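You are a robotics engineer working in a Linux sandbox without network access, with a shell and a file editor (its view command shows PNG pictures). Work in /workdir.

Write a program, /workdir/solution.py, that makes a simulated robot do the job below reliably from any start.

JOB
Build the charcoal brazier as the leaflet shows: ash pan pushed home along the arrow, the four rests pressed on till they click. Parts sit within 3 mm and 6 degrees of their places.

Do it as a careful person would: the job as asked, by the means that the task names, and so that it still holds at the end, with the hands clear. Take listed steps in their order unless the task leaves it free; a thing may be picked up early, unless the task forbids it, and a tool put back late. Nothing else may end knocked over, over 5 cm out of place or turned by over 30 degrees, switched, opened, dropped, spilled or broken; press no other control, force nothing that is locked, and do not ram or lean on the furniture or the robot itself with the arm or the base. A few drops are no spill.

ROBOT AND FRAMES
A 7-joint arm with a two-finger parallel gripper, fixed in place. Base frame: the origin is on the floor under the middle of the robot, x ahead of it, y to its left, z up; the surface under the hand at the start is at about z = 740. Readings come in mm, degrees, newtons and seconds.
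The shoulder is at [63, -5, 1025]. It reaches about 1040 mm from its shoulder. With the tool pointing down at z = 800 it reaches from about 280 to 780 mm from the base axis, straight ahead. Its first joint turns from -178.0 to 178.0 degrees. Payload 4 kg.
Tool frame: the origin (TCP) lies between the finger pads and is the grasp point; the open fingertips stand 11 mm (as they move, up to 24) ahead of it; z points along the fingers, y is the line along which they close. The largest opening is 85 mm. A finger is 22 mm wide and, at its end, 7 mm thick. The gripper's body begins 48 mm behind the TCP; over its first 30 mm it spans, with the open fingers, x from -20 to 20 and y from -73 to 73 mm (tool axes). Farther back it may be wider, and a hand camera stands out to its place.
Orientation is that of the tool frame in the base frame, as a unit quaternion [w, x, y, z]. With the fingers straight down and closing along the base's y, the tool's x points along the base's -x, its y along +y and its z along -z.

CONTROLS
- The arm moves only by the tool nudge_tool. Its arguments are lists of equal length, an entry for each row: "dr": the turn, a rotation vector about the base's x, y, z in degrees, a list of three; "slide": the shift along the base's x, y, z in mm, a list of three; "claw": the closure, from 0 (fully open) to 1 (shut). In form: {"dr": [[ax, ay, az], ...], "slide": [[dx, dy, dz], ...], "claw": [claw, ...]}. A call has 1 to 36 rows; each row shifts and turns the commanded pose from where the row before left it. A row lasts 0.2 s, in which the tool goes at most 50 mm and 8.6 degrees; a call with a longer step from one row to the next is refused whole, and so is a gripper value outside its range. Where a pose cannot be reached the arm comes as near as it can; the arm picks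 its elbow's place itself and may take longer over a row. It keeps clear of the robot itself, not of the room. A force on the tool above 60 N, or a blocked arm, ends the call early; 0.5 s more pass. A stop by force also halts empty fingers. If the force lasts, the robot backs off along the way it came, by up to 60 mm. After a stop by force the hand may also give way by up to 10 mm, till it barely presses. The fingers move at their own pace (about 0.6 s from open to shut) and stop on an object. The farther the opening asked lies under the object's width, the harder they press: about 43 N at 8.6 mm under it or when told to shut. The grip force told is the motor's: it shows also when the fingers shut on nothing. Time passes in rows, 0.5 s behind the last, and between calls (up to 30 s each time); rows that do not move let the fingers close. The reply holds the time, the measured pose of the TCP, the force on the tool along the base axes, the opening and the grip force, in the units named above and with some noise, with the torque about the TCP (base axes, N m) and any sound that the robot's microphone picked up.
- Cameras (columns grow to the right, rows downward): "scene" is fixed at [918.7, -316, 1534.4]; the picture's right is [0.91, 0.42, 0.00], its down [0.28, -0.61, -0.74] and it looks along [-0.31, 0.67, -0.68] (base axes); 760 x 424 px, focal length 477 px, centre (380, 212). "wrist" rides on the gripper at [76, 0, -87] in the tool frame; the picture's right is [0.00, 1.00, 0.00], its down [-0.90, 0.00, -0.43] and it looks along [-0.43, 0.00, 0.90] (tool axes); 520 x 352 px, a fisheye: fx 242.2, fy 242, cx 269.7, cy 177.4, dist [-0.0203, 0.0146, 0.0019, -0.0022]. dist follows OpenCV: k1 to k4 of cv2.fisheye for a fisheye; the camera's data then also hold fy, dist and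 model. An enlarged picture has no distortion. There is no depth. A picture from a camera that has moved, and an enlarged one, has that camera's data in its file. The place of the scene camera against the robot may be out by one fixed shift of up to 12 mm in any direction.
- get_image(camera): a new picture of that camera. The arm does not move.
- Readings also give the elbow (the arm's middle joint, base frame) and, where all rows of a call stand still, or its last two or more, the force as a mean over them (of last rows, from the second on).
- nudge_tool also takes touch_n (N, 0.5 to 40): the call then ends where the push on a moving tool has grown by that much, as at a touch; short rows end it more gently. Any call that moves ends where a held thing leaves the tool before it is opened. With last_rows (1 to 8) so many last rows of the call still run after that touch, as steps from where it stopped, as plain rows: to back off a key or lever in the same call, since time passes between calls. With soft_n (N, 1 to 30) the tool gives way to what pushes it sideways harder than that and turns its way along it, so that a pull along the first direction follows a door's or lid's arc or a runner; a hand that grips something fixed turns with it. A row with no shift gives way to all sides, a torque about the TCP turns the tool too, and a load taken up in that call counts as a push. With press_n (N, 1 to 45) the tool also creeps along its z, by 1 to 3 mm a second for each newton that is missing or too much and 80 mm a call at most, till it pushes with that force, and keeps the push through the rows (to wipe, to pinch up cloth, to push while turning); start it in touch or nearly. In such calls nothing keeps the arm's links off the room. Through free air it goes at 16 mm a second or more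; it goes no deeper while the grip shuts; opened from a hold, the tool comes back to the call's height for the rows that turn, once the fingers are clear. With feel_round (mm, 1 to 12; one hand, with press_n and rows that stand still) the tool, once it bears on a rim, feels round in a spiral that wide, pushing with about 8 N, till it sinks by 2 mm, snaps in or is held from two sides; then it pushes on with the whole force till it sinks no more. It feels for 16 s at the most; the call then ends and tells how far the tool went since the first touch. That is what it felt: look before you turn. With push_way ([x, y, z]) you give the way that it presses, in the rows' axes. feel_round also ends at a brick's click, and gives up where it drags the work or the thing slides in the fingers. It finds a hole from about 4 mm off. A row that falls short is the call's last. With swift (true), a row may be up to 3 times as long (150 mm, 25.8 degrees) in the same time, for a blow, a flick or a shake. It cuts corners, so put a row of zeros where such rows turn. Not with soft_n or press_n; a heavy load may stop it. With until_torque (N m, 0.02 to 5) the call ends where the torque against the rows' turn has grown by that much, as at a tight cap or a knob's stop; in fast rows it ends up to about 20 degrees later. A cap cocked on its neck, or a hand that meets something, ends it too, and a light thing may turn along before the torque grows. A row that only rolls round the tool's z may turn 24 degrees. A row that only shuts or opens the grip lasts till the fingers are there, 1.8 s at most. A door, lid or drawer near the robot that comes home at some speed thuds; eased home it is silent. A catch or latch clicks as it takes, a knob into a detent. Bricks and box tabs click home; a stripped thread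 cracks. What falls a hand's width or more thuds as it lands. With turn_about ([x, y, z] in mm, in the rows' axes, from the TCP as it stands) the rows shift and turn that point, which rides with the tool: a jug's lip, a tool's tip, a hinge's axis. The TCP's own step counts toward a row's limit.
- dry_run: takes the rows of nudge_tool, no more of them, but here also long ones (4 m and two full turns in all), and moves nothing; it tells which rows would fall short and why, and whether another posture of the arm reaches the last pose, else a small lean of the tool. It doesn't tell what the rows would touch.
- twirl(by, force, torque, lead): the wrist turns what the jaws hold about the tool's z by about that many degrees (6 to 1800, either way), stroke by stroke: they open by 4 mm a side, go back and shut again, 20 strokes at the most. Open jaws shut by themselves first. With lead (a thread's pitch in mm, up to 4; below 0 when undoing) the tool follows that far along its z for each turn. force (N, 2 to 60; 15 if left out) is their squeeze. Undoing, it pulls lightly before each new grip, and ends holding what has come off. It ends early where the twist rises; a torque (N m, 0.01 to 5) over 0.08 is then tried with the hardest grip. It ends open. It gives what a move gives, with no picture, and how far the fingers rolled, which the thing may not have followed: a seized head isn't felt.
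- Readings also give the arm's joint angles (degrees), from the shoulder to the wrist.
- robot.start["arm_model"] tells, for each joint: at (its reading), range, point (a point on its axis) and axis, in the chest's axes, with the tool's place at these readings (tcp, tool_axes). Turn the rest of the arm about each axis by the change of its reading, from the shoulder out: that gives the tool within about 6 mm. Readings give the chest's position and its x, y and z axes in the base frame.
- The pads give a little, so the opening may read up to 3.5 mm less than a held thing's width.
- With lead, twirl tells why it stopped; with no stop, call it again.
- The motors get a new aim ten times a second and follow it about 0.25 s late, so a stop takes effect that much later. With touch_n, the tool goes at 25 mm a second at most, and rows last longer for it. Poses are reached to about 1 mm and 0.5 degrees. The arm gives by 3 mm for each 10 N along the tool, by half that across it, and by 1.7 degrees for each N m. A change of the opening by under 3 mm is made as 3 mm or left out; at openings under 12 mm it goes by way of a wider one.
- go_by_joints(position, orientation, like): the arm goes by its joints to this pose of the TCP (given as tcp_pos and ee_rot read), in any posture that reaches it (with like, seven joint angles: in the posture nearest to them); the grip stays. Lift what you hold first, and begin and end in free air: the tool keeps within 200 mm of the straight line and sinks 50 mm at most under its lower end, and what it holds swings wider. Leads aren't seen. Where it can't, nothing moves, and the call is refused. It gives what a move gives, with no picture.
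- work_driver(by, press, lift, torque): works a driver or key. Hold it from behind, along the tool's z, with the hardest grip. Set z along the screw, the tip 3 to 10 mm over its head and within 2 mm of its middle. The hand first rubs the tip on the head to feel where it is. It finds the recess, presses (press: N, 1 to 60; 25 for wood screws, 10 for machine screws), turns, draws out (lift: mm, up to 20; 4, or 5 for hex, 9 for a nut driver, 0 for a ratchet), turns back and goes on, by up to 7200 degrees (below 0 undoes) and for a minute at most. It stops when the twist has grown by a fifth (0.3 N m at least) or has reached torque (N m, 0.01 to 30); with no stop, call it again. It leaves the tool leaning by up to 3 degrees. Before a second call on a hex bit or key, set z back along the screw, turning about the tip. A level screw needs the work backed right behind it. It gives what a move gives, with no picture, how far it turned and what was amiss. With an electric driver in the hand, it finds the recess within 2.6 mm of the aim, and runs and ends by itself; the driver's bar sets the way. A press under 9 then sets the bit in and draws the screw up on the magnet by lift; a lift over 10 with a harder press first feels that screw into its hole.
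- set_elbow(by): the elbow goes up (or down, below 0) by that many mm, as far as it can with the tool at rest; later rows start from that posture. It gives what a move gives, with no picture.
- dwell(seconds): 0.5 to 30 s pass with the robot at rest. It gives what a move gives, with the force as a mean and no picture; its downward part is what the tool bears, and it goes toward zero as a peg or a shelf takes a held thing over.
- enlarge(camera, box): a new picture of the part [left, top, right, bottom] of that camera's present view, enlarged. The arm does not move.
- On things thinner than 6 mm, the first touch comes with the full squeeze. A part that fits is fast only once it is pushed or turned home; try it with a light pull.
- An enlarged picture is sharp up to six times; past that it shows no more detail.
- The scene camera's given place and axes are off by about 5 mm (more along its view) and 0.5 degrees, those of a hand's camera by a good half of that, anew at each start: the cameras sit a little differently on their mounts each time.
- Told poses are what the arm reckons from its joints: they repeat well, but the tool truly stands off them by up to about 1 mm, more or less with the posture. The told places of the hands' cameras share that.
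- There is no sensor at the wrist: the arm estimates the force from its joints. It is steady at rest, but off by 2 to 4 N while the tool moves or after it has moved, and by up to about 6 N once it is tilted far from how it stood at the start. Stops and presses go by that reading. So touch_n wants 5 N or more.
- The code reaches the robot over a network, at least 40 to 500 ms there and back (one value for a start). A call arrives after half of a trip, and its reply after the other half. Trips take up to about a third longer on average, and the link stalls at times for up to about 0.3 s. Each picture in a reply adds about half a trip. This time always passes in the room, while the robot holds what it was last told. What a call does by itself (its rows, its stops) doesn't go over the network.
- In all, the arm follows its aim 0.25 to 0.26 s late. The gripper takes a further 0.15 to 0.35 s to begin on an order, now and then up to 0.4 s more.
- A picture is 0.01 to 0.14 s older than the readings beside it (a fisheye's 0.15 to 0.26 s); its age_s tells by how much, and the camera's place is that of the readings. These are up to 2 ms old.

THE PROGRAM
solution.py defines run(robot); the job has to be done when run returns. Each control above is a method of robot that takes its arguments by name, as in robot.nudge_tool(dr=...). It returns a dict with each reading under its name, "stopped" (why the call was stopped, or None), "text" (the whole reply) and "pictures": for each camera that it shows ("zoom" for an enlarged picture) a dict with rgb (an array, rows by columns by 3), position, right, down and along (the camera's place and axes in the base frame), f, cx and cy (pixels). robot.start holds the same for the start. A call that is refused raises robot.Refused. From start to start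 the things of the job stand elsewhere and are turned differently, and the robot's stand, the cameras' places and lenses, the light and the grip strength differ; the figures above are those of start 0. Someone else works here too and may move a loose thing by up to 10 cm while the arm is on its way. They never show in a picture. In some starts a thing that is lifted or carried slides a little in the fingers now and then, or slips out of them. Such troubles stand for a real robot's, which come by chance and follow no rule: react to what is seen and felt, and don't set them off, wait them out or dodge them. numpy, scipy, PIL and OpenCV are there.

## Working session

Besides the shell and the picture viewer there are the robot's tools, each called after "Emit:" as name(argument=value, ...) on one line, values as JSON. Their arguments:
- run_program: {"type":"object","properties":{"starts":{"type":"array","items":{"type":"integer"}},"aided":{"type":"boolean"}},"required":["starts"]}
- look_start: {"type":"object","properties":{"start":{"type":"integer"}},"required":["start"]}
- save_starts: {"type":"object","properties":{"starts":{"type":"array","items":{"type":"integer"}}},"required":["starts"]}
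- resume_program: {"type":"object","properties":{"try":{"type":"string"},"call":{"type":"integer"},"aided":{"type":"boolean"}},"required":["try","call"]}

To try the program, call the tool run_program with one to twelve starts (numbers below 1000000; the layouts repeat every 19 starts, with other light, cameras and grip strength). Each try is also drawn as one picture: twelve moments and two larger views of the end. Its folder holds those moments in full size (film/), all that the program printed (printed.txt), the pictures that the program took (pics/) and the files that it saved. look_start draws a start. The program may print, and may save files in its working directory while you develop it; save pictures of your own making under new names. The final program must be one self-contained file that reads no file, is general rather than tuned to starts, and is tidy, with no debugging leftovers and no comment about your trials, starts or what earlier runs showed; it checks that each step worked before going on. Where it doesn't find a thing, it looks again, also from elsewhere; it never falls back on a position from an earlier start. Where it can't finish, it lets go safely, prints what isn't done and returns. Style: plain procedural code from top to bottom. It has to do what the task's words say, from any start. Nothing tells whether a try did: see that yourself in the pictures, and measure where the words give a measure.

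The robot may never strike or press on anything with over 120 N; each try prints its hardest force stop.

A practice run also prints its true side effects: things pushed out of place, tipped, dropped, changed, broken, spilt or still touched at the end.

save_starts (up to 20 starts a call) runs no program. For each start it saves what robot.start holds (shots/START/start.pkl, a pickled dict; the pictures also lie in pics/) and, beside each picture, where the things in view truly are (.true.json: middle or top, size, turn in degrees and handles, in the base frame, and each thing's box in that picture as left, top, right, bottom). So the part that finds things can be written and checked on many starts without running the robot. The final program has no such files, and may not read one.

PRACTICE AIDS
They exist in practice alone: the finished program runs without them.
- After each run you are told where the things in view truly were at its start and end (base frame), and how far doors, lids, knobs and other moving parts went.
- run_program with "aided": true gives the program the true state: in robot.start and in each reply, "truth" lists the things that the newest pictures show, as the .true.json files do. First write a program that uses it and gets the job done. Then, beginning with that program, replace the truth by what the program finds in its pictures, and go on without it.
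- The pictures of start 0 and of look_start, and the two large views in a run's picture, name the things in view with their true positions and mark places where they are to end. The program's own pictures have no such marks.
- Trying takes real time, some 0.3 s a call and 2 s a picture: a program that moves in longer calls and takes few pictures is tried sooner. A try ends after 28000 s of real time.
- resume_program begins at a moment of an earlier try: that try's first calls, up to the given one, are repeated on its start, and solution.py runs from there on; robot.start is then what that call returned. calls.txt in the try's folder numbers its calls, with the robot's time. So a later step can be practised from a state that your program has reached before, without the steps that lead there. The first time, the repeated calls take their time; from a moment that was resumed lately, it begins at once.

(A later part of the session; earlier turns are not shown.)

```bash
cd /workdir; cat dev/p5*.py
```

```text
# ---------------------------------------------------------------- knowing where the things are
# A thing is "fixed", "racked" (a panel in the rack), "loose" (level on the table), "astray" (lying anyhow) or "built".
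# While it has to be looked for again, its "lost" is the pose near which it should be.

def add_thing(kind, T, state):
    S.things.append(Thing(kind=kind, pose=T, state=state, site=None, stuck=False, lost=None, upset=False,
                          tries=0, searches=0))
    return S.things[-1]


def blinds(*left_out):
    held = [(SHAPES[S.held.kind], S.tool @ S.grip)] if S.held else []
    return held + [(SHAPES[t.kind], t.pose) for t in others(*left_out)]


def built():
    return [t for t in S.things if t.state == "built"]


def brazier():
    """The frame and all that is built on it, as one shape."""
    m = shape()
    add_shape(m, SHAPES["frame"], np.eye(4))
    for part in built():
        add_shape(m, SHAPES[part.kind], part.site)
    m.paints = [] if len(built()) > 4 else SHAPES["frame"].paints
    return m


def share_in_view(points, tool, covers):
    """The share of the points that the camera sees from a tool pose, past some shapes."""
    uv, eye = fisheye(points, tool), put(tool, S.mount[:3, 3])
    seen = (uv > (60, 0)).all(1) & (uv < np.array(S.lens["rgb"].shape[1::-1]) - (60, 0)).all(1)
    for m, T in [(finger_shape(round(S.gap)), tool), *covers]:
        seen[seen] = ~hidden(points[seen], eye, m, T)
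    return seen.mean()


def look_from_above(p, radius, height, twist=None, aside=(0, 0, 0)):
    """A picture of the table round p, from over it or over a point aside of it, with the fingers out of the way."""
    az = bearing(p - SHOULDER)
    twist = np.clip(S.reply["joint angles"][6], -110, 110) if twist is None else twist
    for back in [*sorted(range(-200, 700, 20), key=abs), 0]:
        d = aside - back * heading(az)
        slant = np.degrees(np.arctan2(np.linalg.norm(d), height)) * unit(np.cross((0, 0, 1), d))
        T = pose(turn=slant) @ tool_at((0, 0, 0), az + twist, 10)
        T = shifted(T, (*p[:2], TABLE + height) + d - put(T, S.mount[:3, 3]))
        if stretch(T) < REACH - 10:
            break
    travel(tucked(overhead(T)))
    return picture(np.vstack([circle((*p[:2], z), radius) for z in (TABLE, max(TABLE, p[2]) + 60)]))


def survey(twist, shift=0):
    """Pictures of all of the table that the arm can reach."""
    azimuths = sorted(np.arange(-48, 81, 32) + shift, reverse=bool(polar(S.tool)[0] > 16))
    return [look_from_above(SHOULDER + 590 * heading(az), 380, 500, twist) for az in azimuths]


def find(kind, views, top, known, m=None, guess=None):
    """Where a kind of thing shows best in a top view, apart from the known things, and the share of its edges that do.

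    The share is 0 if the thing doesn't show. At a guess that the search doesn't bear out, it has to show more clearly.
    """
    m, least = m or SHAPES[kind], LEAST_SCORE[kind]
    covers = [(SHAPES[t.kind], t.pose) for t in known]
    level = [(SHAPES[t.kind], t.pose) for t in known if t.state != "astray"]
    peaks = [(score, T) for score, T in search(kind, m, top) if score > least
             and not any(hidden(put(T, [(0, 0, -1)]), put(T, (0, 0, 2000)), *other)[0] for other in level)][:4]
    starts = [(score, T @ P) for score, T in peaks if score > peaks[0][0] - 0.3 for P in MIX_UPS.get(kind, [np.eye(4)])]
    if guess is not None:
        starts.append((max([least] + [score for score, T in peaks if apart(T, guess)[0] < 20]), guess))
    results = [(0, 0, None)]
    for score, start in starts:
        turn = {"rest": 0, "toppled rest": 9}.get(kind, 3)
        T, share = fit(m, start, views, (2.5, 2.5, 0, 0, 0, turn), blinds=covers)
        results.append((score + 2 * share, share * (share > LEAST_SHARE[kind] + 0.25 * (score == least)), T))
    _, share, T = max(results, key=lambda result: result[0])
    return T, share


def calibrate(frame_pose):
    """Finds how the camera really sits on the hand, from three looks at the frame. Gives the frame's pose."""
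    side = np.sign(S.reply["joint angles"][6]) or 1
    views = [look_from_above(frame_pose[:3, 3], 140, height, twist * side)
             for twist, height in ((115, 300), (0, 350), (-115, 300))]
    m = SHAPES["frame"]
    for _, T in search("frame", m, top_view(views, frame_pose[:2, 3], 270))[:2]:
        S.mount = mount_of(S.lens, S.home)
        T, _ = fit(m, T, views, (3, 3, 0, 0, 0, 2), trim=(3.5, 3.5, 3.5, 0.3, 0.3, 0.3))
        T, share = fit(m, T, views, (1, 1, 0, 0, 0, 0.5), trim=(1, 1, 1, 0.2, 0.2, 0.2))
        if share > 0.55:
            return T
    S.mount = mount_of(S.lens, S.home)
    raise Trouble("the looks at the frame don't agree")


def add_panels(rack, views):
    """Adds the rack's four panels, of which the reddest is the front."""
    S.rack, redness = rack, []
    for slot in SLOTS:
        points = put(rack.pose @ slot, box(range(-60, 61, 10), (0,), (70, 82)))
        redness.append(sum(sample(view.colours["red"] + 1, project(view, points[None])[0]).sum() for view in views))
    for k, slot in enumerate(SLOTS):
        add_thing("front" if k == np.argmax(redness) else "wall", rack.pose @ slot, "racked").site = slot


def take_stock():
    """Looks over the table till the frame and all the other things are found."""
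    side = np.sign(S.reply["joint angles"][6]) or 1
    missing = ["bowl", "griddle", "pan", "rack", "grate", "rest", "rest", "rest", "rest", "leaflet"]
    for twist, shift in ((90 * side, 0), (-90 * side, 16), (0, -16)):
        straighten()
        views = survey(twist, shift)
        if not S.frame:
            T, share = find("frame", views, top_view(views, *WHOLE_TABLE), [])
            try:
                S.frame = share and add_thing("frame", calibrate(T), "loose")
            except Trouble:
                continue
        top = top_view(views, *WHOLE_TABLE)
        for kind in missing[:] if S.frame else []:
            T, share = find(kind, views, top, S.things, rack_shape(True) if kind == "rack" else None)
            if share:
                missing.remove(kind)
                add_thing(kind, T, "fixed" if kind in ("rack", "leaflet") else "loose")
                if kind == "rack":
                    add_panels(S.things[-1], views)
        if S.frame and set(missing) <= {"leaflet"}:
            S.table = table_area()
            return
    raise Trouble("not found: " + ", ".join(missing if S.frame else ["frame"]))


def table_area():
    """A rectangle that is safely on the table: square with the rack, which is fixed to it, and round all the things."""
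    feet = np.vstack([footprint(t.kind, t.pose) for t in S.things])
    return feet.min(0), feet.max(0)


def footprint(kind, T):
    """The points at which a thing touches the table, in the rack's axes."""
    skin = put(T, SHAPES[kind].skin)
    return put(inv(S.rack.pose), skin[skin[:, 2] < TABLE + 1])[:, :2]


def set_pose(thing, T):
    """Notes a thing's pose; the parts put on the frame and the panels in the rack go with it."""
    change, thing.pose = T @ inv(thing.pose), T
    for t in S.things:
        on_frame = t.state == "built" or (t.state == "astray" and not t.upset)
        if (thing is S.frame and on_frame) or (thing is S.rack and t.state == "racked"):
            t.pose = change @ t.pose


def whole(thing):
    """A thing's shape, and the things that it is made of."""
    return (brazier(), [thing, *built()]) if thing is S.frame else (SHAPES[thing.kind], [thing])


def confirm(thing, *views):
    """Corrects a thing's pose by pictures. Tells whether it is still about there."""
    thing = S.rack if thing.state == "racked" else thing
    m, members = whole(thing)
    spread = (2, 2, 2, 2, 2, 2) if thing.state == "astray" else (3, 3, 0, 0, 0, 2 * bool(PERIOD[thing.kind]))
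    T, share = fit(m, thing.pose, views, spread, blinds=blinds(*members))
    if share > LEAST_SHARE[thing.kind] + 0.1:
        set_pose(thing, T)
    return share > LEAST_SHARE[thing.kind] + 0.1


def spot(thing, views, area):
    """Searches pictures for a thing on the table; a rest that was upset may have toppled. Tells whether it was found."""
    m, members = whole(thing)
    top = top_view(views, *area)
    forms = {kind: SHAPES[kind] for kind in RESTS} if thing.kind in RESTS and thing.upset else {thing.kind: m}
    results = [(*find(kind, views, top, others(*members), m, thing.pose), kind) for kind, m in forms.items()]
    T, share, kind = max(results, key=lambda result: result[1])
    if share:
        thing.kind, thing.state = kind, "loose"
        set_pose(thing, flat(*T[:3, 3], yaw_of(thing.pose) + wrap(yaw_of(T) - yaw_of(thing.pose), PERIOD[kind] or 1e-6)))
    return share > 0


def surroundings(thing, radius):
    return thing.pose[:2, 3], radius + 40 + np.linalg.norm(SHAPES[thing.kind].bounds[:, :2], axis=1).max()


def refind(thing, *views):
    """Measures a thing in pictures, or else searches them for it. Tells whether it shows."""
    return confirm(thing, *views) or spot(thing, views, surroundings(thing, 110))


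def seek(thing):
    """Looks for a thing that is not where it was: near there from two sides, then all over the table."""
    for twist in (None, -100 * (np.sign(S.reply["joint angles"][6]) or 1)):
        if spot(thing, [look_from_above(thing.pose[:3, 3], 240, 420, twist)], surroundings(thing, 170)):
            return
    if not spot(thing, survey(90, 8), WHOLE_TABLE):
        raise Trouble(f"the {thing.kind} is not to be found")


def review(p, *needed):
    """Looks at the table round p, and brings what is known of the loose things there up to date."""
    view = look_from_above(p, 230, 380)
    lost = []
    for t in others():
        if t.state == "loose" and np.linalg.norm((t.pose[:3, 3] - p)[:2]) < 260:
            shown = share_in_view(put(t.pose, SHAPES[t.kind].points[::5]), S.tool, blinds(*whole(t)[1]))
            if (shown > 0.75 or t in needed) and not confirm(t, view):
                lost.append(t)
    for t in lost:
        if not spot(t, [view], surroundings(t, 130)):
            seek(t)


def look_round(p, radius, height, first):
    """Three pictures of the table round p from different sides."""
    az = bearing(p - SHOULDER) + first
    return [look_from_above(p, radius, height, aside=140 * heading(az + a)) for a in (0, 120, 240)]


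def find_fallen(thing):
    """Looks for a part that may have fallen, first from afar and then from close by, and notes how it lies."""
    kind = "rest" if thing.kind in RESTS else thing.kind
    m = FACES.get(kind) or SHAPES[kind]
    attitudes = [np.eye(4)] + [ON_ITS_FACE] * (kind in ("rest", *FACES)) + [ON_ITS_SIDE] * (kind in FACES)
    guesses = [thing.pose, thing.lost] + [S.frame.pose @ site for name, site in STEPS if name == kind]
    if kind in FACES:
        guesses += [S.rack.pose @ slot @ flat(x, 0, 0) for slot in SLOTS for x in range(-48, 49, 16)]
    thing.searches += 1
    p = put(thing.lost, m.middle)
    views = look_round(np.r_[p[:2], TABLE], 230, 380, 60 + 40 * thing.searches)
    frame_hidden = np.linalg.norm((p - S.frame.pose[:3, 3])[:2]) < 260 and not refind(S.frame, *views)
    for t in others(thing):
        t.upset = t.upset or np.linalg.norm((p - t.pose[:3, 3])[:2]) < 200
    thing.upset, was, below = True, thing.pose, flat(*p[:2], TABLE, yaw_of(thing.lost))
    thing.pose = below
    if kind == "rest" and thing.searches % 2 and spot(thing, views, surroundings(thing, 170)):
        T = thing.pose if thing.kind == kind else thing.pose @ ON_ITS_SIDE
    else:
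        T = locate(m, attitudes, p, 55 if thing.searches % 2 else 100, views, blinds(thing), guesses)
    thing.kind, thing.pose = kind, T
    close = look_round(put(T, m.middle), 25 + m.high[0] * 1.3, 280, 40 * thing.searches)
    T = locate(m, attitudes, put(T, m.middle), 10, close + views * (kind != "rest"), blinds(thing), [T, *guesses])
    T, share = fit(m, T, close, (1, 1, 1, 1, 1, 1), blinds=blinds(thing))
    thing.pose = was
    if share > 0.5:
        settle(thing, T)
        if frame_hidden:
            refind(S.frame, *views, *close)
        review(put(T, m.middle))
    elif kind in FACES:
        raise Trouble(f"the {kind} is not to be found")
    else:
        thing.pose = below
        if not spot(thing, views + close, surroundings(thing, 170)):
            seek(thing)
    thing.lost, thing.searches = None, 0


def settle(thing, T):
    """Notes a fallen part's pose; of those that look the same, the one that stands most upright."""
    if thing.kind in FACES:
        T = T @ UPSIDE_DOWN if thing.kind == "wall" and T[2, 2] < 0 else T
        T = T @ flat(0, 0, 0, 180) if T[2, 1] < 0 else T
        if thing.state == "racked" and np.linalg.norm((T - thing.pose)[:3, 3]) < 4 and tilt_of(T) < 5:
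            return
    elif thing.kind == "rest" and tilt_of(T) > 40:
        thing.kind, T = "toppled rest", T @ flat(0, 0, 0, bearing(-T[2, :2])) @ inv(ON_ITS_SIDE)
    air = put(T, SHAPES[thing.kind].skin)[:, 2].min() - TABLE
    T = raised(T, -air) if air < 4 else T
    level = thing.kind not in FACES and air < 4 and tilt_of(T) < (12 if thing.kind in RESTS else 3)
    thing.pose, thing.state = (laid_flat(thing.kind, T), "loose") if level else (T, "astray")


def laid_flat(kind, T):
    """The pose in which a part would lie on the table, straight below a pose."""
    attitude = ON_ITS_FACE if kind in FACES else np.eye(4)
    low = flat(0, 0, TABLE, yaw_of(T @ inv(attitude))) @ attitude
    return shifted(low, (put(T, SHAPES[kind].middle) - put(low, SHAPES[kind].middle)) * (1, 1, 0))
```

```bash
cd /workdir; cat dev/p6*.py
```

```text
# ---------------------------------------------------------------- choosing grips and places

# Setting a thing aside is as much bother as sliding the frame this far.
BOTHER = {"grate": 180, "bowl": 280, "griddle": 280, "pan": 400}


def way_to(kind, site, frame):
    """The poses through which a part comes to a site on the frame, from the last back to the first."""
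    way = [frame @ P for P in PAN_WAY[::-1]] if kind == "pan" else [frame @ site]
    return way + [raised(way[-1], h) for h in (30, max(52, TABLE + 150 - way[-1][2, 3]))]


def alike(kind, site):
    """The turns of a site that give the same result."""
    return [site @ flat(0, 0, 0, a) for a in range(0, 360, PERIOD[kind] or 30)]


def skid(start, goal, grip):
    """How far the frame's far corner has to skid sideways when it is slid by a post.

    The frame follows its post like a trailer, and the fingers can twist it only a little.
    """
    D = inv(start) @ goal
    turn = np.radians(yaw_of(D))
    way = complex(*D[:2, 3]) * np.exp(-0.5j * turn) / np.sinc(turn / (2 * np.pi))
    return abs((way / complex(*unit(grip.pose[:2, 3]))).imag - 94 * turn) + 10 * abs(turn)


def arc(start, goal, t):
    """The pose a share t along the even, level arc between two poses."""
    turn = np.radians(yaw_of(inv(start) @ goal)) + 1e-6
    way = complex(*(goal - start)[:2, 3]) * np.expm1(1j * turn * t) / np.expm1(1j * turn)
    return shifted(start @ flat(0, 0, 0, np.degrees(turn * t)), (way.real, way.imag, 0))


def best_plan(thing, start, ways, lifting=True):
    """The best grip to take a thing at start and bring it along one of the ways, with the loose things in its way."""
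    grips = [grip for grip in GRIPS[thing.kind]
             if grip.lifts == lifting and (thing is not S.frame or skid(start, ways[0][0], grip) < 32)]
    holds = np.array([grip.pose for grip in grips]).reshape(-1, 1, 4, 4)
    takes = np.array([raised(start @ flat(0, 0, h), up) for h, up in ((0, 0), (25, 0), (50, 0), (50, 40))]) @ holds
    brings = np.array(ways) @ holds[:, None]
    swing = abs(wrap(bearing(brings[:, :, 0, :3, 1]) - bearing(takes[:, :1, :3, 1])))
    costs = (strain(takes) + [grip.cost for grip in grips])[:, None] + strain(brings) + swing / 400
    near = others(*whole(thing)[1])
    beside = [t for t in near if ways[0][0][2, 3] < TABLE + 1 or not (t in (S.frame, S.rack) or t.state == "built")]
    if thing.kind == "pan" and in_the_way(SHAPES["pan"], [raised(start, h) for h in (15, 30)], built(), 0):
        return None     # it is caught under the front

    @lru_cache(None)
    def met_taking(g):
        return (in_the_way(hand_shape(grips[g].opening), takes[g], near, 3.5)
                or in_the_way(finger_shape(grips[g].width), takes[g, :1], near, 2))

    best, price = SimpleNamespace(cost=np.inf), 6 if lifting else 14    # the price of having to set a thing aside
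    for g, w in zip(*np.unravel_index(np.argsort(costs, axis=None), costs.shape)):
        if costs[g, w] >= best.cost:
            break
        if not all(map(is_light, met_taking(g))) or costs[g, w] + price * len(met_taking(g)) >= best.cost:
            continue
        hand = hand_shape(grips[g].opening)
        met = met_taking(g) + in_the_way(hand, brings[g, w], near, 3.5)
        met += in_the_way(SHAPES[thing.kind], ways[w], beside, 7 if lifting else 11)
        blockers = list(dict.fromkeys(met))
        cost = costs[g, w] + price * len(blockers)
        lowest = min(put(T, hand.skin)[:, 2].min() for T in (takes[g, 0], brings[g, w, 0]))
        if all(map(is_light, blockers)) and cost < best.cost and lowest > TABLE + 2:
            sweep = [(hand, [*takes[g], *brings[g, w]]), (SHAPES[thing.kind], ways[w])]
            best = SimpleNamespace(act=carry if lifting else slide, cost=cost, grip=grips[g], way=ways[w],
                                   blockers=blockers, sweep=sweep)
    return best if best.cost < np.inf else None


def is_light(thing):
    return thing.state in ("loose", "astray") and thing.kind not in ("frame", *FACES) and not thing.stuck


def on_table(kind, T):
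    feet = footprint(kind, T)
    return (feet > S.table[0] - 5).all() and (feet < S.table[1] + 5).all()


def places_near(thing, turns, far=750):
    """Other poses on the table for a thing, the nearest first, each with the length of the move."""
    m, low = SHAPES[thing.kind], laid_flat(thing.kind, thing.pose)
    shifts = [d * heading(a) for d in range(25, far, 25) for a in range(0, 360, 15 if d < 200 else 6)]
    moves = [(np.linalg.norm(d) + abs(turn) * m.high[0] / 70, d, turn) for d in [np.zeros(3), *shifts] for turn in turns]
    for length, d, turn in sorted(moves, key=lambda option: option[0])[1:]:
        T = shifted(low @ flat(0, 0, 0, turn), d)
        if on_table(thing.kind, T):
            yield length, T


def plan_shift(thing, goal):
    """How to bring a thing to another place on the table: lifted if it can be, else slid or dragged."""
    plan = best_plan(thing, thing.pose, [[raised(goal, h) for h in (0, 30, 90)]])
    if plan or thing.state == "astray" or thing.kind == "toppled rest":
        return plan or plan_drag(thing, goal)
    distance, angle = apart(thing.pose, goal)
    way = [arc(goal, thing.pose, t) for t in np.linspace(0, 1, int(distance / 30 + angle / 15) + 2)[:-1]]
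    return best_plan(thing, thing.pose, [way], lifting=False)


def plan_drag(thing, goal):
    """How to drag a fallen part to a goal, with the shut fingers pressed on it."""
    m, near, start = SHAPES[thing.kind], others(thing), thing.pose
    change = put(goal, m.middle) - put(start, m.middle)
    way = change * (1, 1, 0)
    steps = np.linspace(0, 1, int(np.linalg.norm(way) / 10) + 2)[1:, None] * way
    lows = [shifted(goal, d - way) for d in steps]
    props = in_the_way(m, [shifted(goal, (0, 0, h) - way) for h in (0, 10)], near, 5)
    met = in_the_way(m, [shifted(raised(start, 4), d) for d in steps], near, -0.5)
    met += in_the_way(m, lows, [t for t in near if t not in props], 5)
    if not all(map(is_light, met)):
        return None
    for aside in [np.zeros(3)] + [28 * heading(a) for a in range(0, 360, 60)]:
        below = put(start, m.middle) * (1, 1, 0) + aside + (0, 0, TABLE - 1)
        height = 1000 * cover(put(inv(start), [below]), put(inv(start), below + (0, 0, 1000)), m.solids)[0]
        tools = [tool_at(below + (0, 0, height), yaw, lean) @ pose((0, 0, -24)) for yaw in ANY_WAY for lean in (0, 20)]
        paths = [[raised(T, 50), T, *[shifted(T, d) for d in steps[::-3]], shifted(raised(T, 6), change)] for T in tools]
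        for path in sorted(paths, key=strain) if height else []:
            blockers = list(dict.fromkeys(met + in_the_way(hand_shape(0), path, [t for t in near if t not in props], 4)
                                          + in_the_way(hand_shape(0), path, props, 1)))
            if strain(path) < np.inf and all(map(is_light, blockers)):
                return SimpleNamespace(act=drag, tool=path[1], shift=way, goal=goal, blockers=blockers,
                                       sweep=[(hand_shape(0), path), (m, lows)])
    return None


def plan_scoop(panel, start, goals):
    """How to get a finger under an edge of a lying panel, and raise that edge till the panel lies between the pads."""
    m, near, best = SHAPES[panel.kind], others(panel), None
    opening, props = 32, in_the_way(m, [start], near, 2)
    hand, spots = hand_shape(opening), (0, 16, -16, 32, -32, 55, -55)
    for edge, x, slope, depth, yaw in product(range(4), spots, (25, 30, 35, 40, 45), (18, 13, 9), (0, 180)):
        wide, deep = (68, 45)[::1 - 2 * (edge % 2)]
        seat = flat(0, -deep, 0) @ inv(QUARTERS[edge]) @ ON_ITS_FACE    # the panel in the axes of its far edge
        hinge, rim = start @ inv(seat), (x, -2 * deep, 0)
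        tipped = [hinge @ pose(turn=(-a, 0, 0)) for a in np.linspace(0, slope, 9)]
        under = hinge @ pose(turn=(90 - slope, 0, 0)) @ tool_at((0, opening / 2, fingertip(opening) - depth), yaw)
        path = [shifted(under, put(T, rim) - hinge[:3, 3]) for T in tipped]
        entry = shifted(path[0], -3 * hinge[:3, 1])
        path = [raised(entry @ flat(0, 0, -35), 40), entry @ flat(0, 0, -35), entry, *path]
        on_edge = abs(x) < wide - 12 and (abs(x) > 50 or (panel.kind, edge) != ("front", 2))
        if not on_edge or strain(path) == np.inf or put(entry, hand.skin)[:, 2].min() < TABLE:
            continue
        hold = inv(seat) @ pose(rim, (90, 0, 0)) @ tool_at((0, 1, fingertip(2) - depth), yaw)
        ways = [[raised(T, h) for h in (0, 30, 90)] for T in goals if (T @ hold)[2, 2] < -0.9]
        way = min(ways, key=lambda way: strain(np.array(way) @ hold), default=None)
        poses = [raised(T @ seat, 5) for T in tipped[1:]]
        blockers = list(dict.fromkeys(in_the_way(hand, path, near, 1.5) + in_the_way(m, poses, near, -0.5)))
        if way is None or not all(map(is_light, blockers)):
            continue
        cost = strain(np.array(way) @ hold) + strain(path) + slope / 3 + abs(x) / 30 + 2 * (edge % 2) - depth / 2
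        cost += sum(20 if t in props else 6 for t in blockers) + 2 * bool(in_the_way(hand, path, near, 4))
        if cost < (best.cost if best else np.inf):
            grip = SimpleNamespace(pose=hold, width=2, opening=opening, cost=0)
            best = SimpleNamespace(act=scoop, cost=cost, grip=grip, way=way, path=path, blockers=blockers,
                                   sweep=[(hand, path), (m, poses)])
    return best


def stands(panel):
    """The poses in which a panel can stand in its slot of the rack: on any edge, and facing either way."""
    return [S.rack.pose @ panel.site @ R @ pose((0, 0, half), (0, turn, 0)) @ flat(0, 0, -45)
            for R in QUARTERS[::2] for turn, half in ((0, 45), (90, 68), (180, 45), (270, 68))]


def plan_rerack(panel, takeable):
    """How to stand a fallen panel in the rack, such that it can be taken from there.

    A panel that lies on top of something may have to be dragged first, till an edge juts out.
    """
    goals = [T for T in stands(panel) if takeable(T)]
    ways = [[raised(T, h) for h in (0, 30, 90)] for T in goals]
    plan = ways and (best_plan(panel, panel.pose, ways) or plan_scoop(panel, panel.pose, goals))
    if plan:
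        return plan
    plans = []
    for d, a in product((25, 45), range(0, 360, 30)):
        T = shifted(panel.pose, d * heading(a))
        beyond = put(T, SHAPES[panel.kind].middle) + 15 * heading(a)
        borne = any(hidden(np.array([beyond - (0, 0, 12)]), beyond, SHAPES[t.kind], t.pose)[0] for t in others(panel))
        if borne and (step := plan_drag(panel, T)) and (then := plan_scoop(panel, T, goals)):
            plans.append((then.cost + 6 * len(step.blockers) + d / 20, step))
    if not plans:
        panel.lost = panel.pose
        raise Trouble(f"the {panel.kind} lies where the fingers can't get hold of it")
    return min(plans, key=lambda option: option[0])[1]


def plan_righting(rest, T):
    """How to stand up a rest that lies toppled at a pose."""
    if abs(T[2, 3] - TABLE) > 0.1:
        return None
    stands = [flat(*T[:3, 3], yaw) @ inv(ON_ITS_SIDE) for yaw in ANY_WAY]
    return best_plan(rest, T, [[raised(stand, h) for h in (0, 30, 90)] for stand in stands])


def plan_elsewhere(thing, suits=lambda T: True, sweep=()):
    """How to bring a thing to the nearest free place that suits and is clear of some shapes at their poses."""
    best, m = None, SHAPES[thing.kind]
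    for room, squeeze in ((25, 0), (10, 300)):
        for length, T in places_near(thing, (0, 45, -45, 90, -90) if PERIOD[thing.kind] else (0,)):
            if best and length + squeeze > best.cost:
                break
            if in_the_way(m, [T], others(thing), room) or any(touching(m, T, *swept, room + 13) for swept in sweep):
                continue
            plan = suits(T) and plan_shift(thing, T)
            if plan:
                plan.cost = length + squeeze + 200 * len(plan.blockers) + 60 * (plan.act is drag)
                best = plan if not best or plan.cost < best.cost else best
    if not best:
        thing.stuck, thing.lost = True, thing.pose if thing.upset else None
        raise Trouble(f"there is no better place for the {thing.kind}")
    return best


def free_place():
    """The nearest free pose on the table at which the held thing can be set down."""
    for _, T in places_near(S.held, (0, 60, -60)):
        tool = T @ inv(S.grip)
        if strain([tool]) < np.inf and not any(in_the_way(m, [tool @ G], others(), 25) for m, G in burden()):
            return T
    return S.held.pose


def workable(frame):
    """Whether every part can be put on the frame at this pose, clear of the rack and the leaflet."""
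    fixed = [t for t in others() if t.state in ("fixed", "racked")]
    if in_the_way(SHAPES["pan"], [frame @ P for P in PAN_WAY], fixed, 8):
        return False
    if not any(push_fits(push, frame, fixed) for push in PUSHES):
        return False
    for kind, site in STEPS:
        way = way_to(kind, site, frame)
        grips = [grip for grip in GRIPS[kind] if grip.lifts and (grip.pose[1, 2] > 0.1 if kind == "pan" else grip.lean <= 24)]
        tools = np.array(way) @ np.array([grip.pose for grip in grips])[:, None]
        if all(in_the_way(hand_shape(grips[g].opening), tools[g], fixed, 6) for g in np.flatnonzero(strain(tools) < np.inf)):
            return False
    return True


def push_fits(push, frame, things):
    tools = [frame @ flat(0, y, z) @ push for y, z in ((-90, 80), (-90, 18), (-27, 18))]
    return strain(tools) < np.inf and not in_the_way(hand_shape(0), tools, things, 3.5)


def plan_frame():
    """How to slide the frame to the nearest pose at which it can be built on, with room for error."""
    best, m = None, SHAPES["frame"]
    fixed = [t for t in others() if t.state in ("fixed", "racked")]
    light = [t for t in others() if is_light(t) and t.kind != "pan"]
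    for length, T in places_near(S.frame, range(-180, 180, 15), 300):
        if best and length > best.cost:
            break
        outward = 12 * heading(bearing(T[:3, 3] - SHOULDER))
        if in_the_way(m, [T], fixed, 25) or not all(workable(shifted(T, outward) @ flat(0, 0, 0, a)) for a in (-6, 6)):
            continue
        plan = plan_shift(S.frame, T)
        if plan:
            plan.blockers += [t for t in in_the_way(m, [T], light, 35) if t.kind in RESTS and t not in plan.blockers]
            later = in_the_way(SHAPES["pan"], [T @ P for P in PAN_WAY], light, 10)
            plan.cost = length + sum(BOTHER.get(t.kind, 130) for t in plan.blockers + later)
            best = plan if not best or plan.cost < best.cost else best
    if not best:
        raise Trouble("there is no place where the frame can be built on")
    return best
```

```bash
cd /workdir; cat dev/p7*.py
```

```text
# ---------------------------------------------------------------- taking, holding and letting go

def grasp(thing, grip):
    """Closes the fingers on a thing. Tells whether it has: it may have been moved since it was seen."""
    S.last_grip, kind, before = grip, thing.kind, thing.pose
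    jaws(grip.opening)
    travel(thing.pose @ flat(0, 0, 50) @ grip.pose)
    view = picture(put(thing.pose, 1.3 * SHAPES["rack" if thing.state == "racked" else kind].bounds))
    if thing.state == "loose" and not spot(thing, [view], surroundings(thing, 30)):
        thing.upset = True
        seek(thing)
        return False
    if thing.state != "loose" and not confirm(thing, view):
        thing.lost = thing.pose if thing.state == "astray" else None
        raise Trouble(f"the {kind} is not where it was left")
    distance, angle = apart(before, thing.pose)
    if distance > 10 or angle > 8 or thing.kind != kind:
        return False
    aim(thing.pose @ flat(0, 0, 40) @ grip.pose)
    if feel(thing.pose @ grip.pose) > 3:
        raise Trouble(f"the fingers met something beside the {kind}")
    close_on(thing, grip)
    return True


def close_on(thing, grip):
    jaws(0)
    if not grip.width - min(3.5, 0.6 * grip.width) < S.gap < grip.width + 3:
        raise Trouble(f"the fingers have not closed on the {thing.kind}")
    S.held, S.width, S.clicked, thing.lost = thing, S.gap, False, None
    S.grip = S.taken = inv(grip.pose)


def gauge(view=None):
    """Measures how the held part sits in the fingers. A panel is seen edge on, so its pitch and height hardly show."""
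    m, T = SHAPES[S.held.kind], S.tool @ S.taken
    view = view or picture(put(T, m.bounds))
    pitch = 0.15 if S.held.kind in FACES else 1
    slight, far = (1.5, 0.7, 1.5, 1, 2 * pitch, 1), (5, 1, 6, 3, 9 * pitch ** 2, 3)
    results = [fit(m, T, [view], spread, axes=S.tool) for spread in (slight, far)]
    slid = results[1][1] > results[0][1] + 0.1
    T, share = results[slid]
    if share < (0.35 if pitch < 1 else 0.5):
        raise Trouble(f"the {S.held.kind} has slid too far in the fingers")
    S.grip = inv(S.tool) @ T
    S.taken = S.grip if slid else S.taken


def let_go():
    """Opens the fingers and takes them up and off what they held."""
    S.held = None
    jaws(S.last_grip.opening)
    move([tucked(raised(S.tool, 55))], 80)


def set_down(goal):
    """Lowers the held thing to a pose on the table, and lets go of it where it comes to stand."""
    thing, end = S.held, goal @ inv(S.grip)
    hop(raised(end, 30))
    short = feel(raised(end, -1))
    if thing.kind == "toppled rest" and tilt_of(goal) > 80:
        thing.kind, goal = "rest", goal @ ON_ITS_SIDE
    level = abs(goal[2, 3] - TABLE) + tilt_of(goal) < 0.5
    thing.state, thing.lost = ("loose", None) if level and short < 14 else ("astray", goal)
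    set_pose(thing, goal)
    let_go()


def put_in_rack(goal):
    """Stands the held panel in its slot of the rack."""
    panel, stand = S.held, inv(S.rack.pose) @ goal
    travel(overhead(goal @ inv(S.grip)))
    view = picture(put(S.rack.pose, SHAPES["rack"].bounds))
    confirm(S.rack, view)
    gauge()
    for aside in (0, 1.3, -1.3, 2.6, -2.6, 3.9, -3.9):
        end = S.rack.pose @ stand @ flat(0, aside, 0) @ inv(S.grip)
        move([raised(end, 35)], 60)
        if feel(raised(end, -1)) < 14:
            panel.state, panel.pose = "racked", S.rack.pose @ stand
            return let_go()
    raise Trouble(f"the {panel.kind} does not go into the rack")


def carry(thing, plan):
    """Lifts a thing to another place on the table, or a panel into the rack."""
    if grasp(thing, plan.grip):
        move([raised(S.tool, 30)], 60)
        gauge()
        (put_in_rack if thing.kind in FACES else set_down)(plan.way[0])


def slide(thing, plan):
    """Grips a thing that is too heavy or too far away to be lifted, and slides it over the table."""
    if not grasp(thing, plan.grip):
        return
    for P in plan.way[::-1]:
        stopped = follow([P @ plan.grip.pose], 25, touch_n=28)
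        if stopped or S.gap > S.width + 2.5:    # it has begun to twist out of the fingers
            break
    set_pose(thing, flat(*(S.tool @ S.grip)[:2, 3], TABLE, yaw_of(S.tool @ S.grip)))
    let_go()
    seek(thing)
    if stopped:
        raise Trouble(f"the {thing.kind} does not slide")


def drag(thing, plan):
    """Presses the shut fingers on a fallen part and drags it along."""
    jaws(0)
    travel(raised(plan.tool, 25))
    feel(raised(plan.tool, -25), 10)
    press(12)
    way = plan.shift * min(1, 190 / np.linalg.norm(plan.shift))
    thing.lost = shifted(plan.goal, way - plan.shift)
    follow([shifted(S.tool, way)], 35, press_n=12, push_way=[0, 0, -1])
    move([raised(S.tool, 40)], 20)


def scoop(panel, plan):
    """Gets a finger under an edge of a lying panel, raises that edge, grips it and stands the panel in the rack."""
    S.last_grip, before = plan.grip, panel.pose
    jaws(plan.grip.opening)
    if not confirm(panel, look_from_above(put(before, SHAPES[panel.kind].middle), 110, 300)) or apart(before, panel.pose)[0] > 5:
        panel.lost = panel.pose
        return
    _, outside, entry, *way = plan.path
    travel(outside)
    aim(outside)
    panel.lost = panel.pose
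    if feel(entry, 10) > 3:
        raise Trouble(f"the finger does not get under the {panel.kind}")
    move(way, 30)
    close_on(panel, plan.grip)
    put_in_rack(plan.way[0])


def shift(thing, plan):
    """Moves a thing as planned, once the plan's way is free."""
    if plan.blockers:
        make_room(plan, plan.way[0] if thing is S.frame else S.frame.pose)
    else:
        plan.act(thing, plan)


def make_room(plan, frame):
    """Sets aside a thing that is in the way of a plan, to where it won't be in the pan's way into the frame either."""
    thing = plan.blockers[0]
    sweep = plan.sweep + [(SHAPES["pan"], [frame @ P for P in PAN_WAY])] * (thing.kind != "pan")
    review(thing.pose[:3, 3], thing)
    aside = plan_elsewhere(thing, sweep=[(m, P) for m, poses in sweep for P in poses])
    if aside.blockers:
        thing.stuck = True
        raise Trouble(f"the {thing.kind} can't be set aside")
    aside.act(thing, aside)


# ---------------------------------------------------------------- putting parts on the frame

def lookout(top):
    """A tool pose near top from which the brazier shows well past the held part."""
    m = brazier()
    points = put(S.frame.pose, m.points[::4])
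    options = []
    for d in [np.zeros(3)] + [r * heading(a) for r in (90, 170) for a in range(0, 360, 45)]:
        T = tucked(shifted(top, d))
        shown = share_in_view(points, T, [(m, S.frame.pose), (SHAPES[S.held.kind], T @ S.grip)])
        options.append((min(shown, 0.25) - np.linalg.norm(d) / 2500, T))
    return max(options, key=lambda option: option[0])[1]


def measure_frame(place):
    """Brings the held part near a place on the frame, and measures where the frame stands."""
    for _ in range(4):
        travel(lookout(overhead(S.frame.pose @ place @ inv(S.grip))))
        view = picture(put(S.frame.pose, brazier().bounds))
        if confirm(S.frame, view):
            return
        if not spot(S.frame, [view], surroundings(S.frame, 110)):
            seek(S.frame)
    raise Trouble("the frame can't be made out")


def line_up(place):
    """Brings the held part over a place on the frame, measuring both. Gives the tool's pose with the part there."""
    measure_frame(place)
    travel(overhead(S.frame.pose @ place @ inv(S.grip)))
    gauge()
    goal = S.frame.pose @ place @ inv(S.grip)
    entry = raised(goal, max(25, 136 - place[2, 3]))
    if strain([entry, goal]) == np.inf or in_the_way(hand_shape(round(S.gap)), [entry, goal], others(), 0):
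        raise Trouble(f"the {S.held.kind} sits badly in the fingers")
    aim(entry)
    return goal


def lower_in(site):
    """Lowers a panel, the bowl, the grate or the griddle into its place. Tells whether it went all the way."""
    goal = line_up(site)
    if S.held.kind == "grate" and feel(raised(goal, 18)) < 3:   # nothing centres it, so it is measured again close up
        view = picture(put(S.frame.pose @ flat(0, 0, 60), SHAPES["bowl"].bounds))
        gauge(view)
        confirm(S.frame, view)
        goal = S.frame.pose @ site @ inv(S.grip)
        aim(raised(goal, 18))
    return feel(raised(goal, -3)) < (22 if S.held.kind in FACES else 7)


def find_pin(site):
    """Measures the held rest and its pin in one picture. Gives the tool's pose with the rest on the pin."""
    goal = S.frame.pose @ site @ inv(S.grip)
    travel(tucked(overhead(shifted(goal, -30 * heading(bearing(goal[:3, 0]))))))
    pin = raised(S.frame.pose @ site, -site[2, 3])
    view = picture(np.vstack([put(S.tool @ S.grip, SHAPES["rest"].bounds), put(pin, 1.05 * PIN.bounds)]))
    gauge(view)
    steps = np.arange(-3, 4, 1.5)
    results = [fit(PIN, shifted(pin, d), [view], (0.7, 0.7, 0, 0, 0, 0), blinds=[(SHAPES["rest"], S.tool @ S.grip)])
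               for d in box(steps, steps, (0,))]
    seen, share = max(results, key=lambda result: result[1] - 0.03 * apart(pin, result[0])[0])
    return raised(seen if share > 0.5 else pin, site[2, 3]) @ inv(S.grip)


def press_on(site):
    """Sets a rest on its pin and presses it. Tells whether it is on the pin."""
    measure_frame(site)
    goal = find_pin(site)
    aim(raised(goal, 30))
    if 7 < feel(goal) < 19:     # it stands on the pin's tip
        press(30, feel_round=4)
    if way_left(goal)[2] > -7 and not S.clicked:
        press(34)
    return way_left(goal)[2] > -7


def push_down(rest):
    """Presses on the top of a rest that has slid in the fingers instead of clicking."""
    jaws(0)
    on_top = shifted(S.tool, put(rest.pose, (0, 0, 31)) - put(S.tool, (0, 0, fingertip(0))))
    aim(raised(on_top, 14))
    if feel(raised(on_top, -1)) < 9:
        press(45)
    move([raised(S.tool, 30)], 80)


def slide_in(site):
    """Slides the pan through the front till the fingers are near it. Tells whether it got so far."""
    if feel(line_up(PAN_WAY[0])) > 3:
        raise Trouble("something is in the pan's way")
    gauge()
    first, last = (S.frame.pose @ P @ inv(S.grip) for P in (PAN_WAY[0], PAN_WAY[-1]))
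    aim(first)
    if feel(last, 9) > 4:
        move([first], 60)
        return False
    feel(raised(last, -4))
    return True


def push_home(pan, site):
    """Pushes the pan by its knob along the arrow."""
    push = next((P for P in PUSHES if push_fits(P, S.frame.pose, others(pan))), None)
    if push is None:
        raise Trouble("the pan's knob can't be reached")
    out = (inv(S.frame.pose) @ pan.pose)[1, 3] - site[1, 3]
    start, end = (S.frame.pose @ site @ flat(0, y, 0) @ push for y in (out - 9, 3))
    jaws(0)
    travel(raised(start, 40))
    if feel(start) > 3:
        raise Trouble("something is behind the pan's knob")
    feel(end, 10)
    move([S.tool @ inv(push) @ flat(0, -12, 0) @ push], 40)
    pan.pose = S.frame.pose @ site


def sits(part, site):
    """Looks at a part that was put on the frame, and tells whether it is at its site."""
    for _ in range(3):
        view = look_from_above(put(S.frame.pose, (0, -95, 0) if part.kind == "pan" else 0.5 * site[:3, 3]), 150, 330)
        if confirm(S.frame, view):
            break
        seek(S.frame)
    spread = (2, 2, 1.5, 1, 1, 2 * bool(PERIOD[part.kind]))
    T, share = fit(SHAPES[part.kind], part.pose, [view], spread, blinds=blinds(part))
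    if share > 0.35:
        part.pose = T
    distance, angle = apart(S.frame.pose @ site, T)
    return share > 0.35 and distance < {"grate": 2, "pan": 2.6}.get(part.kind, 4) + 0.4 * part.tries and angle < 5


def fetch(kind, site):
    """Takes the handiest part of a kind. Gives its site, or None if something else had to be done first."""
    sites = alike(kind, site)
    ways = [way_to(kind, s, S.frame.pose) for s in sites]

    def effort(part, T):
        plan = best_plan(part, T, ways)
        return plan.cost if plan else np.inf

    def handy(T):
        plan = best_plan(part, shifted(T, 10 * heading(bearing(T[:3, 3] - SHOULDER))), ways)
        return plan and not plan.blockers

    def takeable(T):
        return effort(part, T) < np.inf or (kind == "wall" and effort(part, T @ UPSIDE_DOWN) < np.inf)

    parts = [t for t in S.things if t.kind == kind and t.state != "built"]
    for t in parts:
        if kind == "wall" and t.upset and effort(t, t.pose @ UPSIDE_DOWN) < effort(t, t.pose):
            t.pose = t.pose @ UPSIDE_DOWN
    part = min(parts, key=lambda t: min(effort(t, t.pose), 1000) - 100 * (t.state == "astray"))
    if kind == "pan":
        review(put(S.frame.pose, PAN_WAY[0][:3, 3]))
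    if part.state == "loose":
        review(part.pose[:3, 3], part)
    if part.kind != kind:
        return None
    plan = best_plan(part, part.pose, ways)
    if not plan and part.state == "racked":
        raise Trouble(f"the {kind} can't be brought to the frame")
    if not plan:
        shift(part, plan_rerack(part, takeable) if kind in FACES else plan_elsewhere(part, handy))
    elif plan.blockers:
        make_room(plan, S.frame.pose)
    elif grasp(part, plan.grip):
        move([raised(S.tool, 30)], 60)
        gauge()
        return next(s for s, way in zip(sites, ways) if way is plan.way)
    return None


def landed(kind, site):
    """A part that has fallen into its site, or a pan that only needs pushing; and that site, turned as the part is."""
    for part, turned in product(S.things, alike(kind, site)):
        if (part.kind, part.state) == (kind, "astray") and (part.upset or kind == "pan"):
            off = inv(S.frame.pose @ turned) @ part.pose
            off[1, 3] -= np.clip(off[1, 3], -75, 0) * (kind == "pan")
            if np.linalg.norm(off[:3, 3]) < 7 and np.linalg.norm(turn_of(off)) < (18 if kind == "rest" else 6):
                return part, turned
    return None, site


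def install(kind, site):
    """One attempt at a step of the leaflet, or at what has to come first. Tells whether the step is done."""
    straighten()
    for thing in S.things:
        if thing.lost is not None:
            find_fallen(thing)
    if not built() and not workable(S.frame.pose):
        review(S.frame.pose[:3, 3], S.frame)
        shift(S.frame, plan_frame())
        return False
    rest = next((t for t in S.things if t.kind == "toppled rest"), None)
    if rest and kind == "rest":
        shift(rest, plan_righting(rest, rest.pose) or plan_elsewhere(rest, lambda T: plan_righting(rest, T)))
        return False
    S.clicked = False
    part, site = landed(kind, site)
    if not part:
        site = fetch(kind, site)
        if site is None:
            return False
        seat = {"pan": slide_in, "rest": press_on}.get(kind, lower_in)
        if not any(seat(site) for _ in range(3)):
            raise Trouble(f"the {kind} does not go into its place")
        part = S.held
        part.pose, part.state = S.tool @ S.grip if kind == "pan" else S.frame.pose @ site, "astray"
        let_go()
    if kind == "pan":
        push_home(part, site)
    if kind == "rest" and not S.clicked:
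        push_down(part)
    if (kind == "rest" and S.clicked) or sits(part, site):
        part.state, part.site, part.pose = "built", site, S.frame.pose @ site
    part.tries, part.upset = part.tries + 1, False
    return part.state == "built"


def recover():
    """Puts back what is held, and takes the open hand up."""
    if S.held and S.held.kind in FACES:
        put_in_rack(min(stands(S.held), key=lambda T: strain([T @ inv(S.grip)]) + 9 * (T @ inv(S.grip))[2, 2]))
    elif S.held:
        set_down(S.held.pose if S.held.state == "loose" else free_place())
    elif S.last_grip and S.gap < S.last_grip.opening - 4:
        jaws(S.last_grip.opening)
    rise()


def persist(kind, site):
    """Repeats a step of the leaflet till it is done, recovering from trouble on the way."""
    troubles = []
    for _ in range(30):
        try:
            if troubles and troubles[-1]:
                recover()
            if install(kind, site):
                return
            troubles.append(None)
        except (Trouble, S.robot.Refused) as trouble:
            print("Trying again:", trouble)
            troubles.append(trouble)
            if S.last_grip:
                S.last_grip.cost += 0.5     # another grip may do better
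            if sum(map(bool, troubles)) == 10:
                raise
    raise Trouble("it did not work out")


def run(robot):
    S.robot, S.claw, S.last_grip, S.clicked = robot, 1.0, None, False
    S.things, S.frame, S.rack, S.held = [], None, None, None
    note(robot.start)
    S.lens = robot.start["pictures"]["wrist"]
    S.home, S.mount = S.tool, mount_of(S.lens, S.tool)
    try:
        take_stock()
        for kind, site in STEPS:
            persist(kind, site)
        print("The brazier is built.")
    except (Trouble, robot.Refused) as trouble:
        print(f"Stopped: {trouble}. Not done:", ", ".join(kind for kind, _ in STEPS[len(built()):]))
    try:
        recover()
    except (Trouble, robot.Refused) as trouble:
        print("The hand could not be taken clear:", trouble)
```

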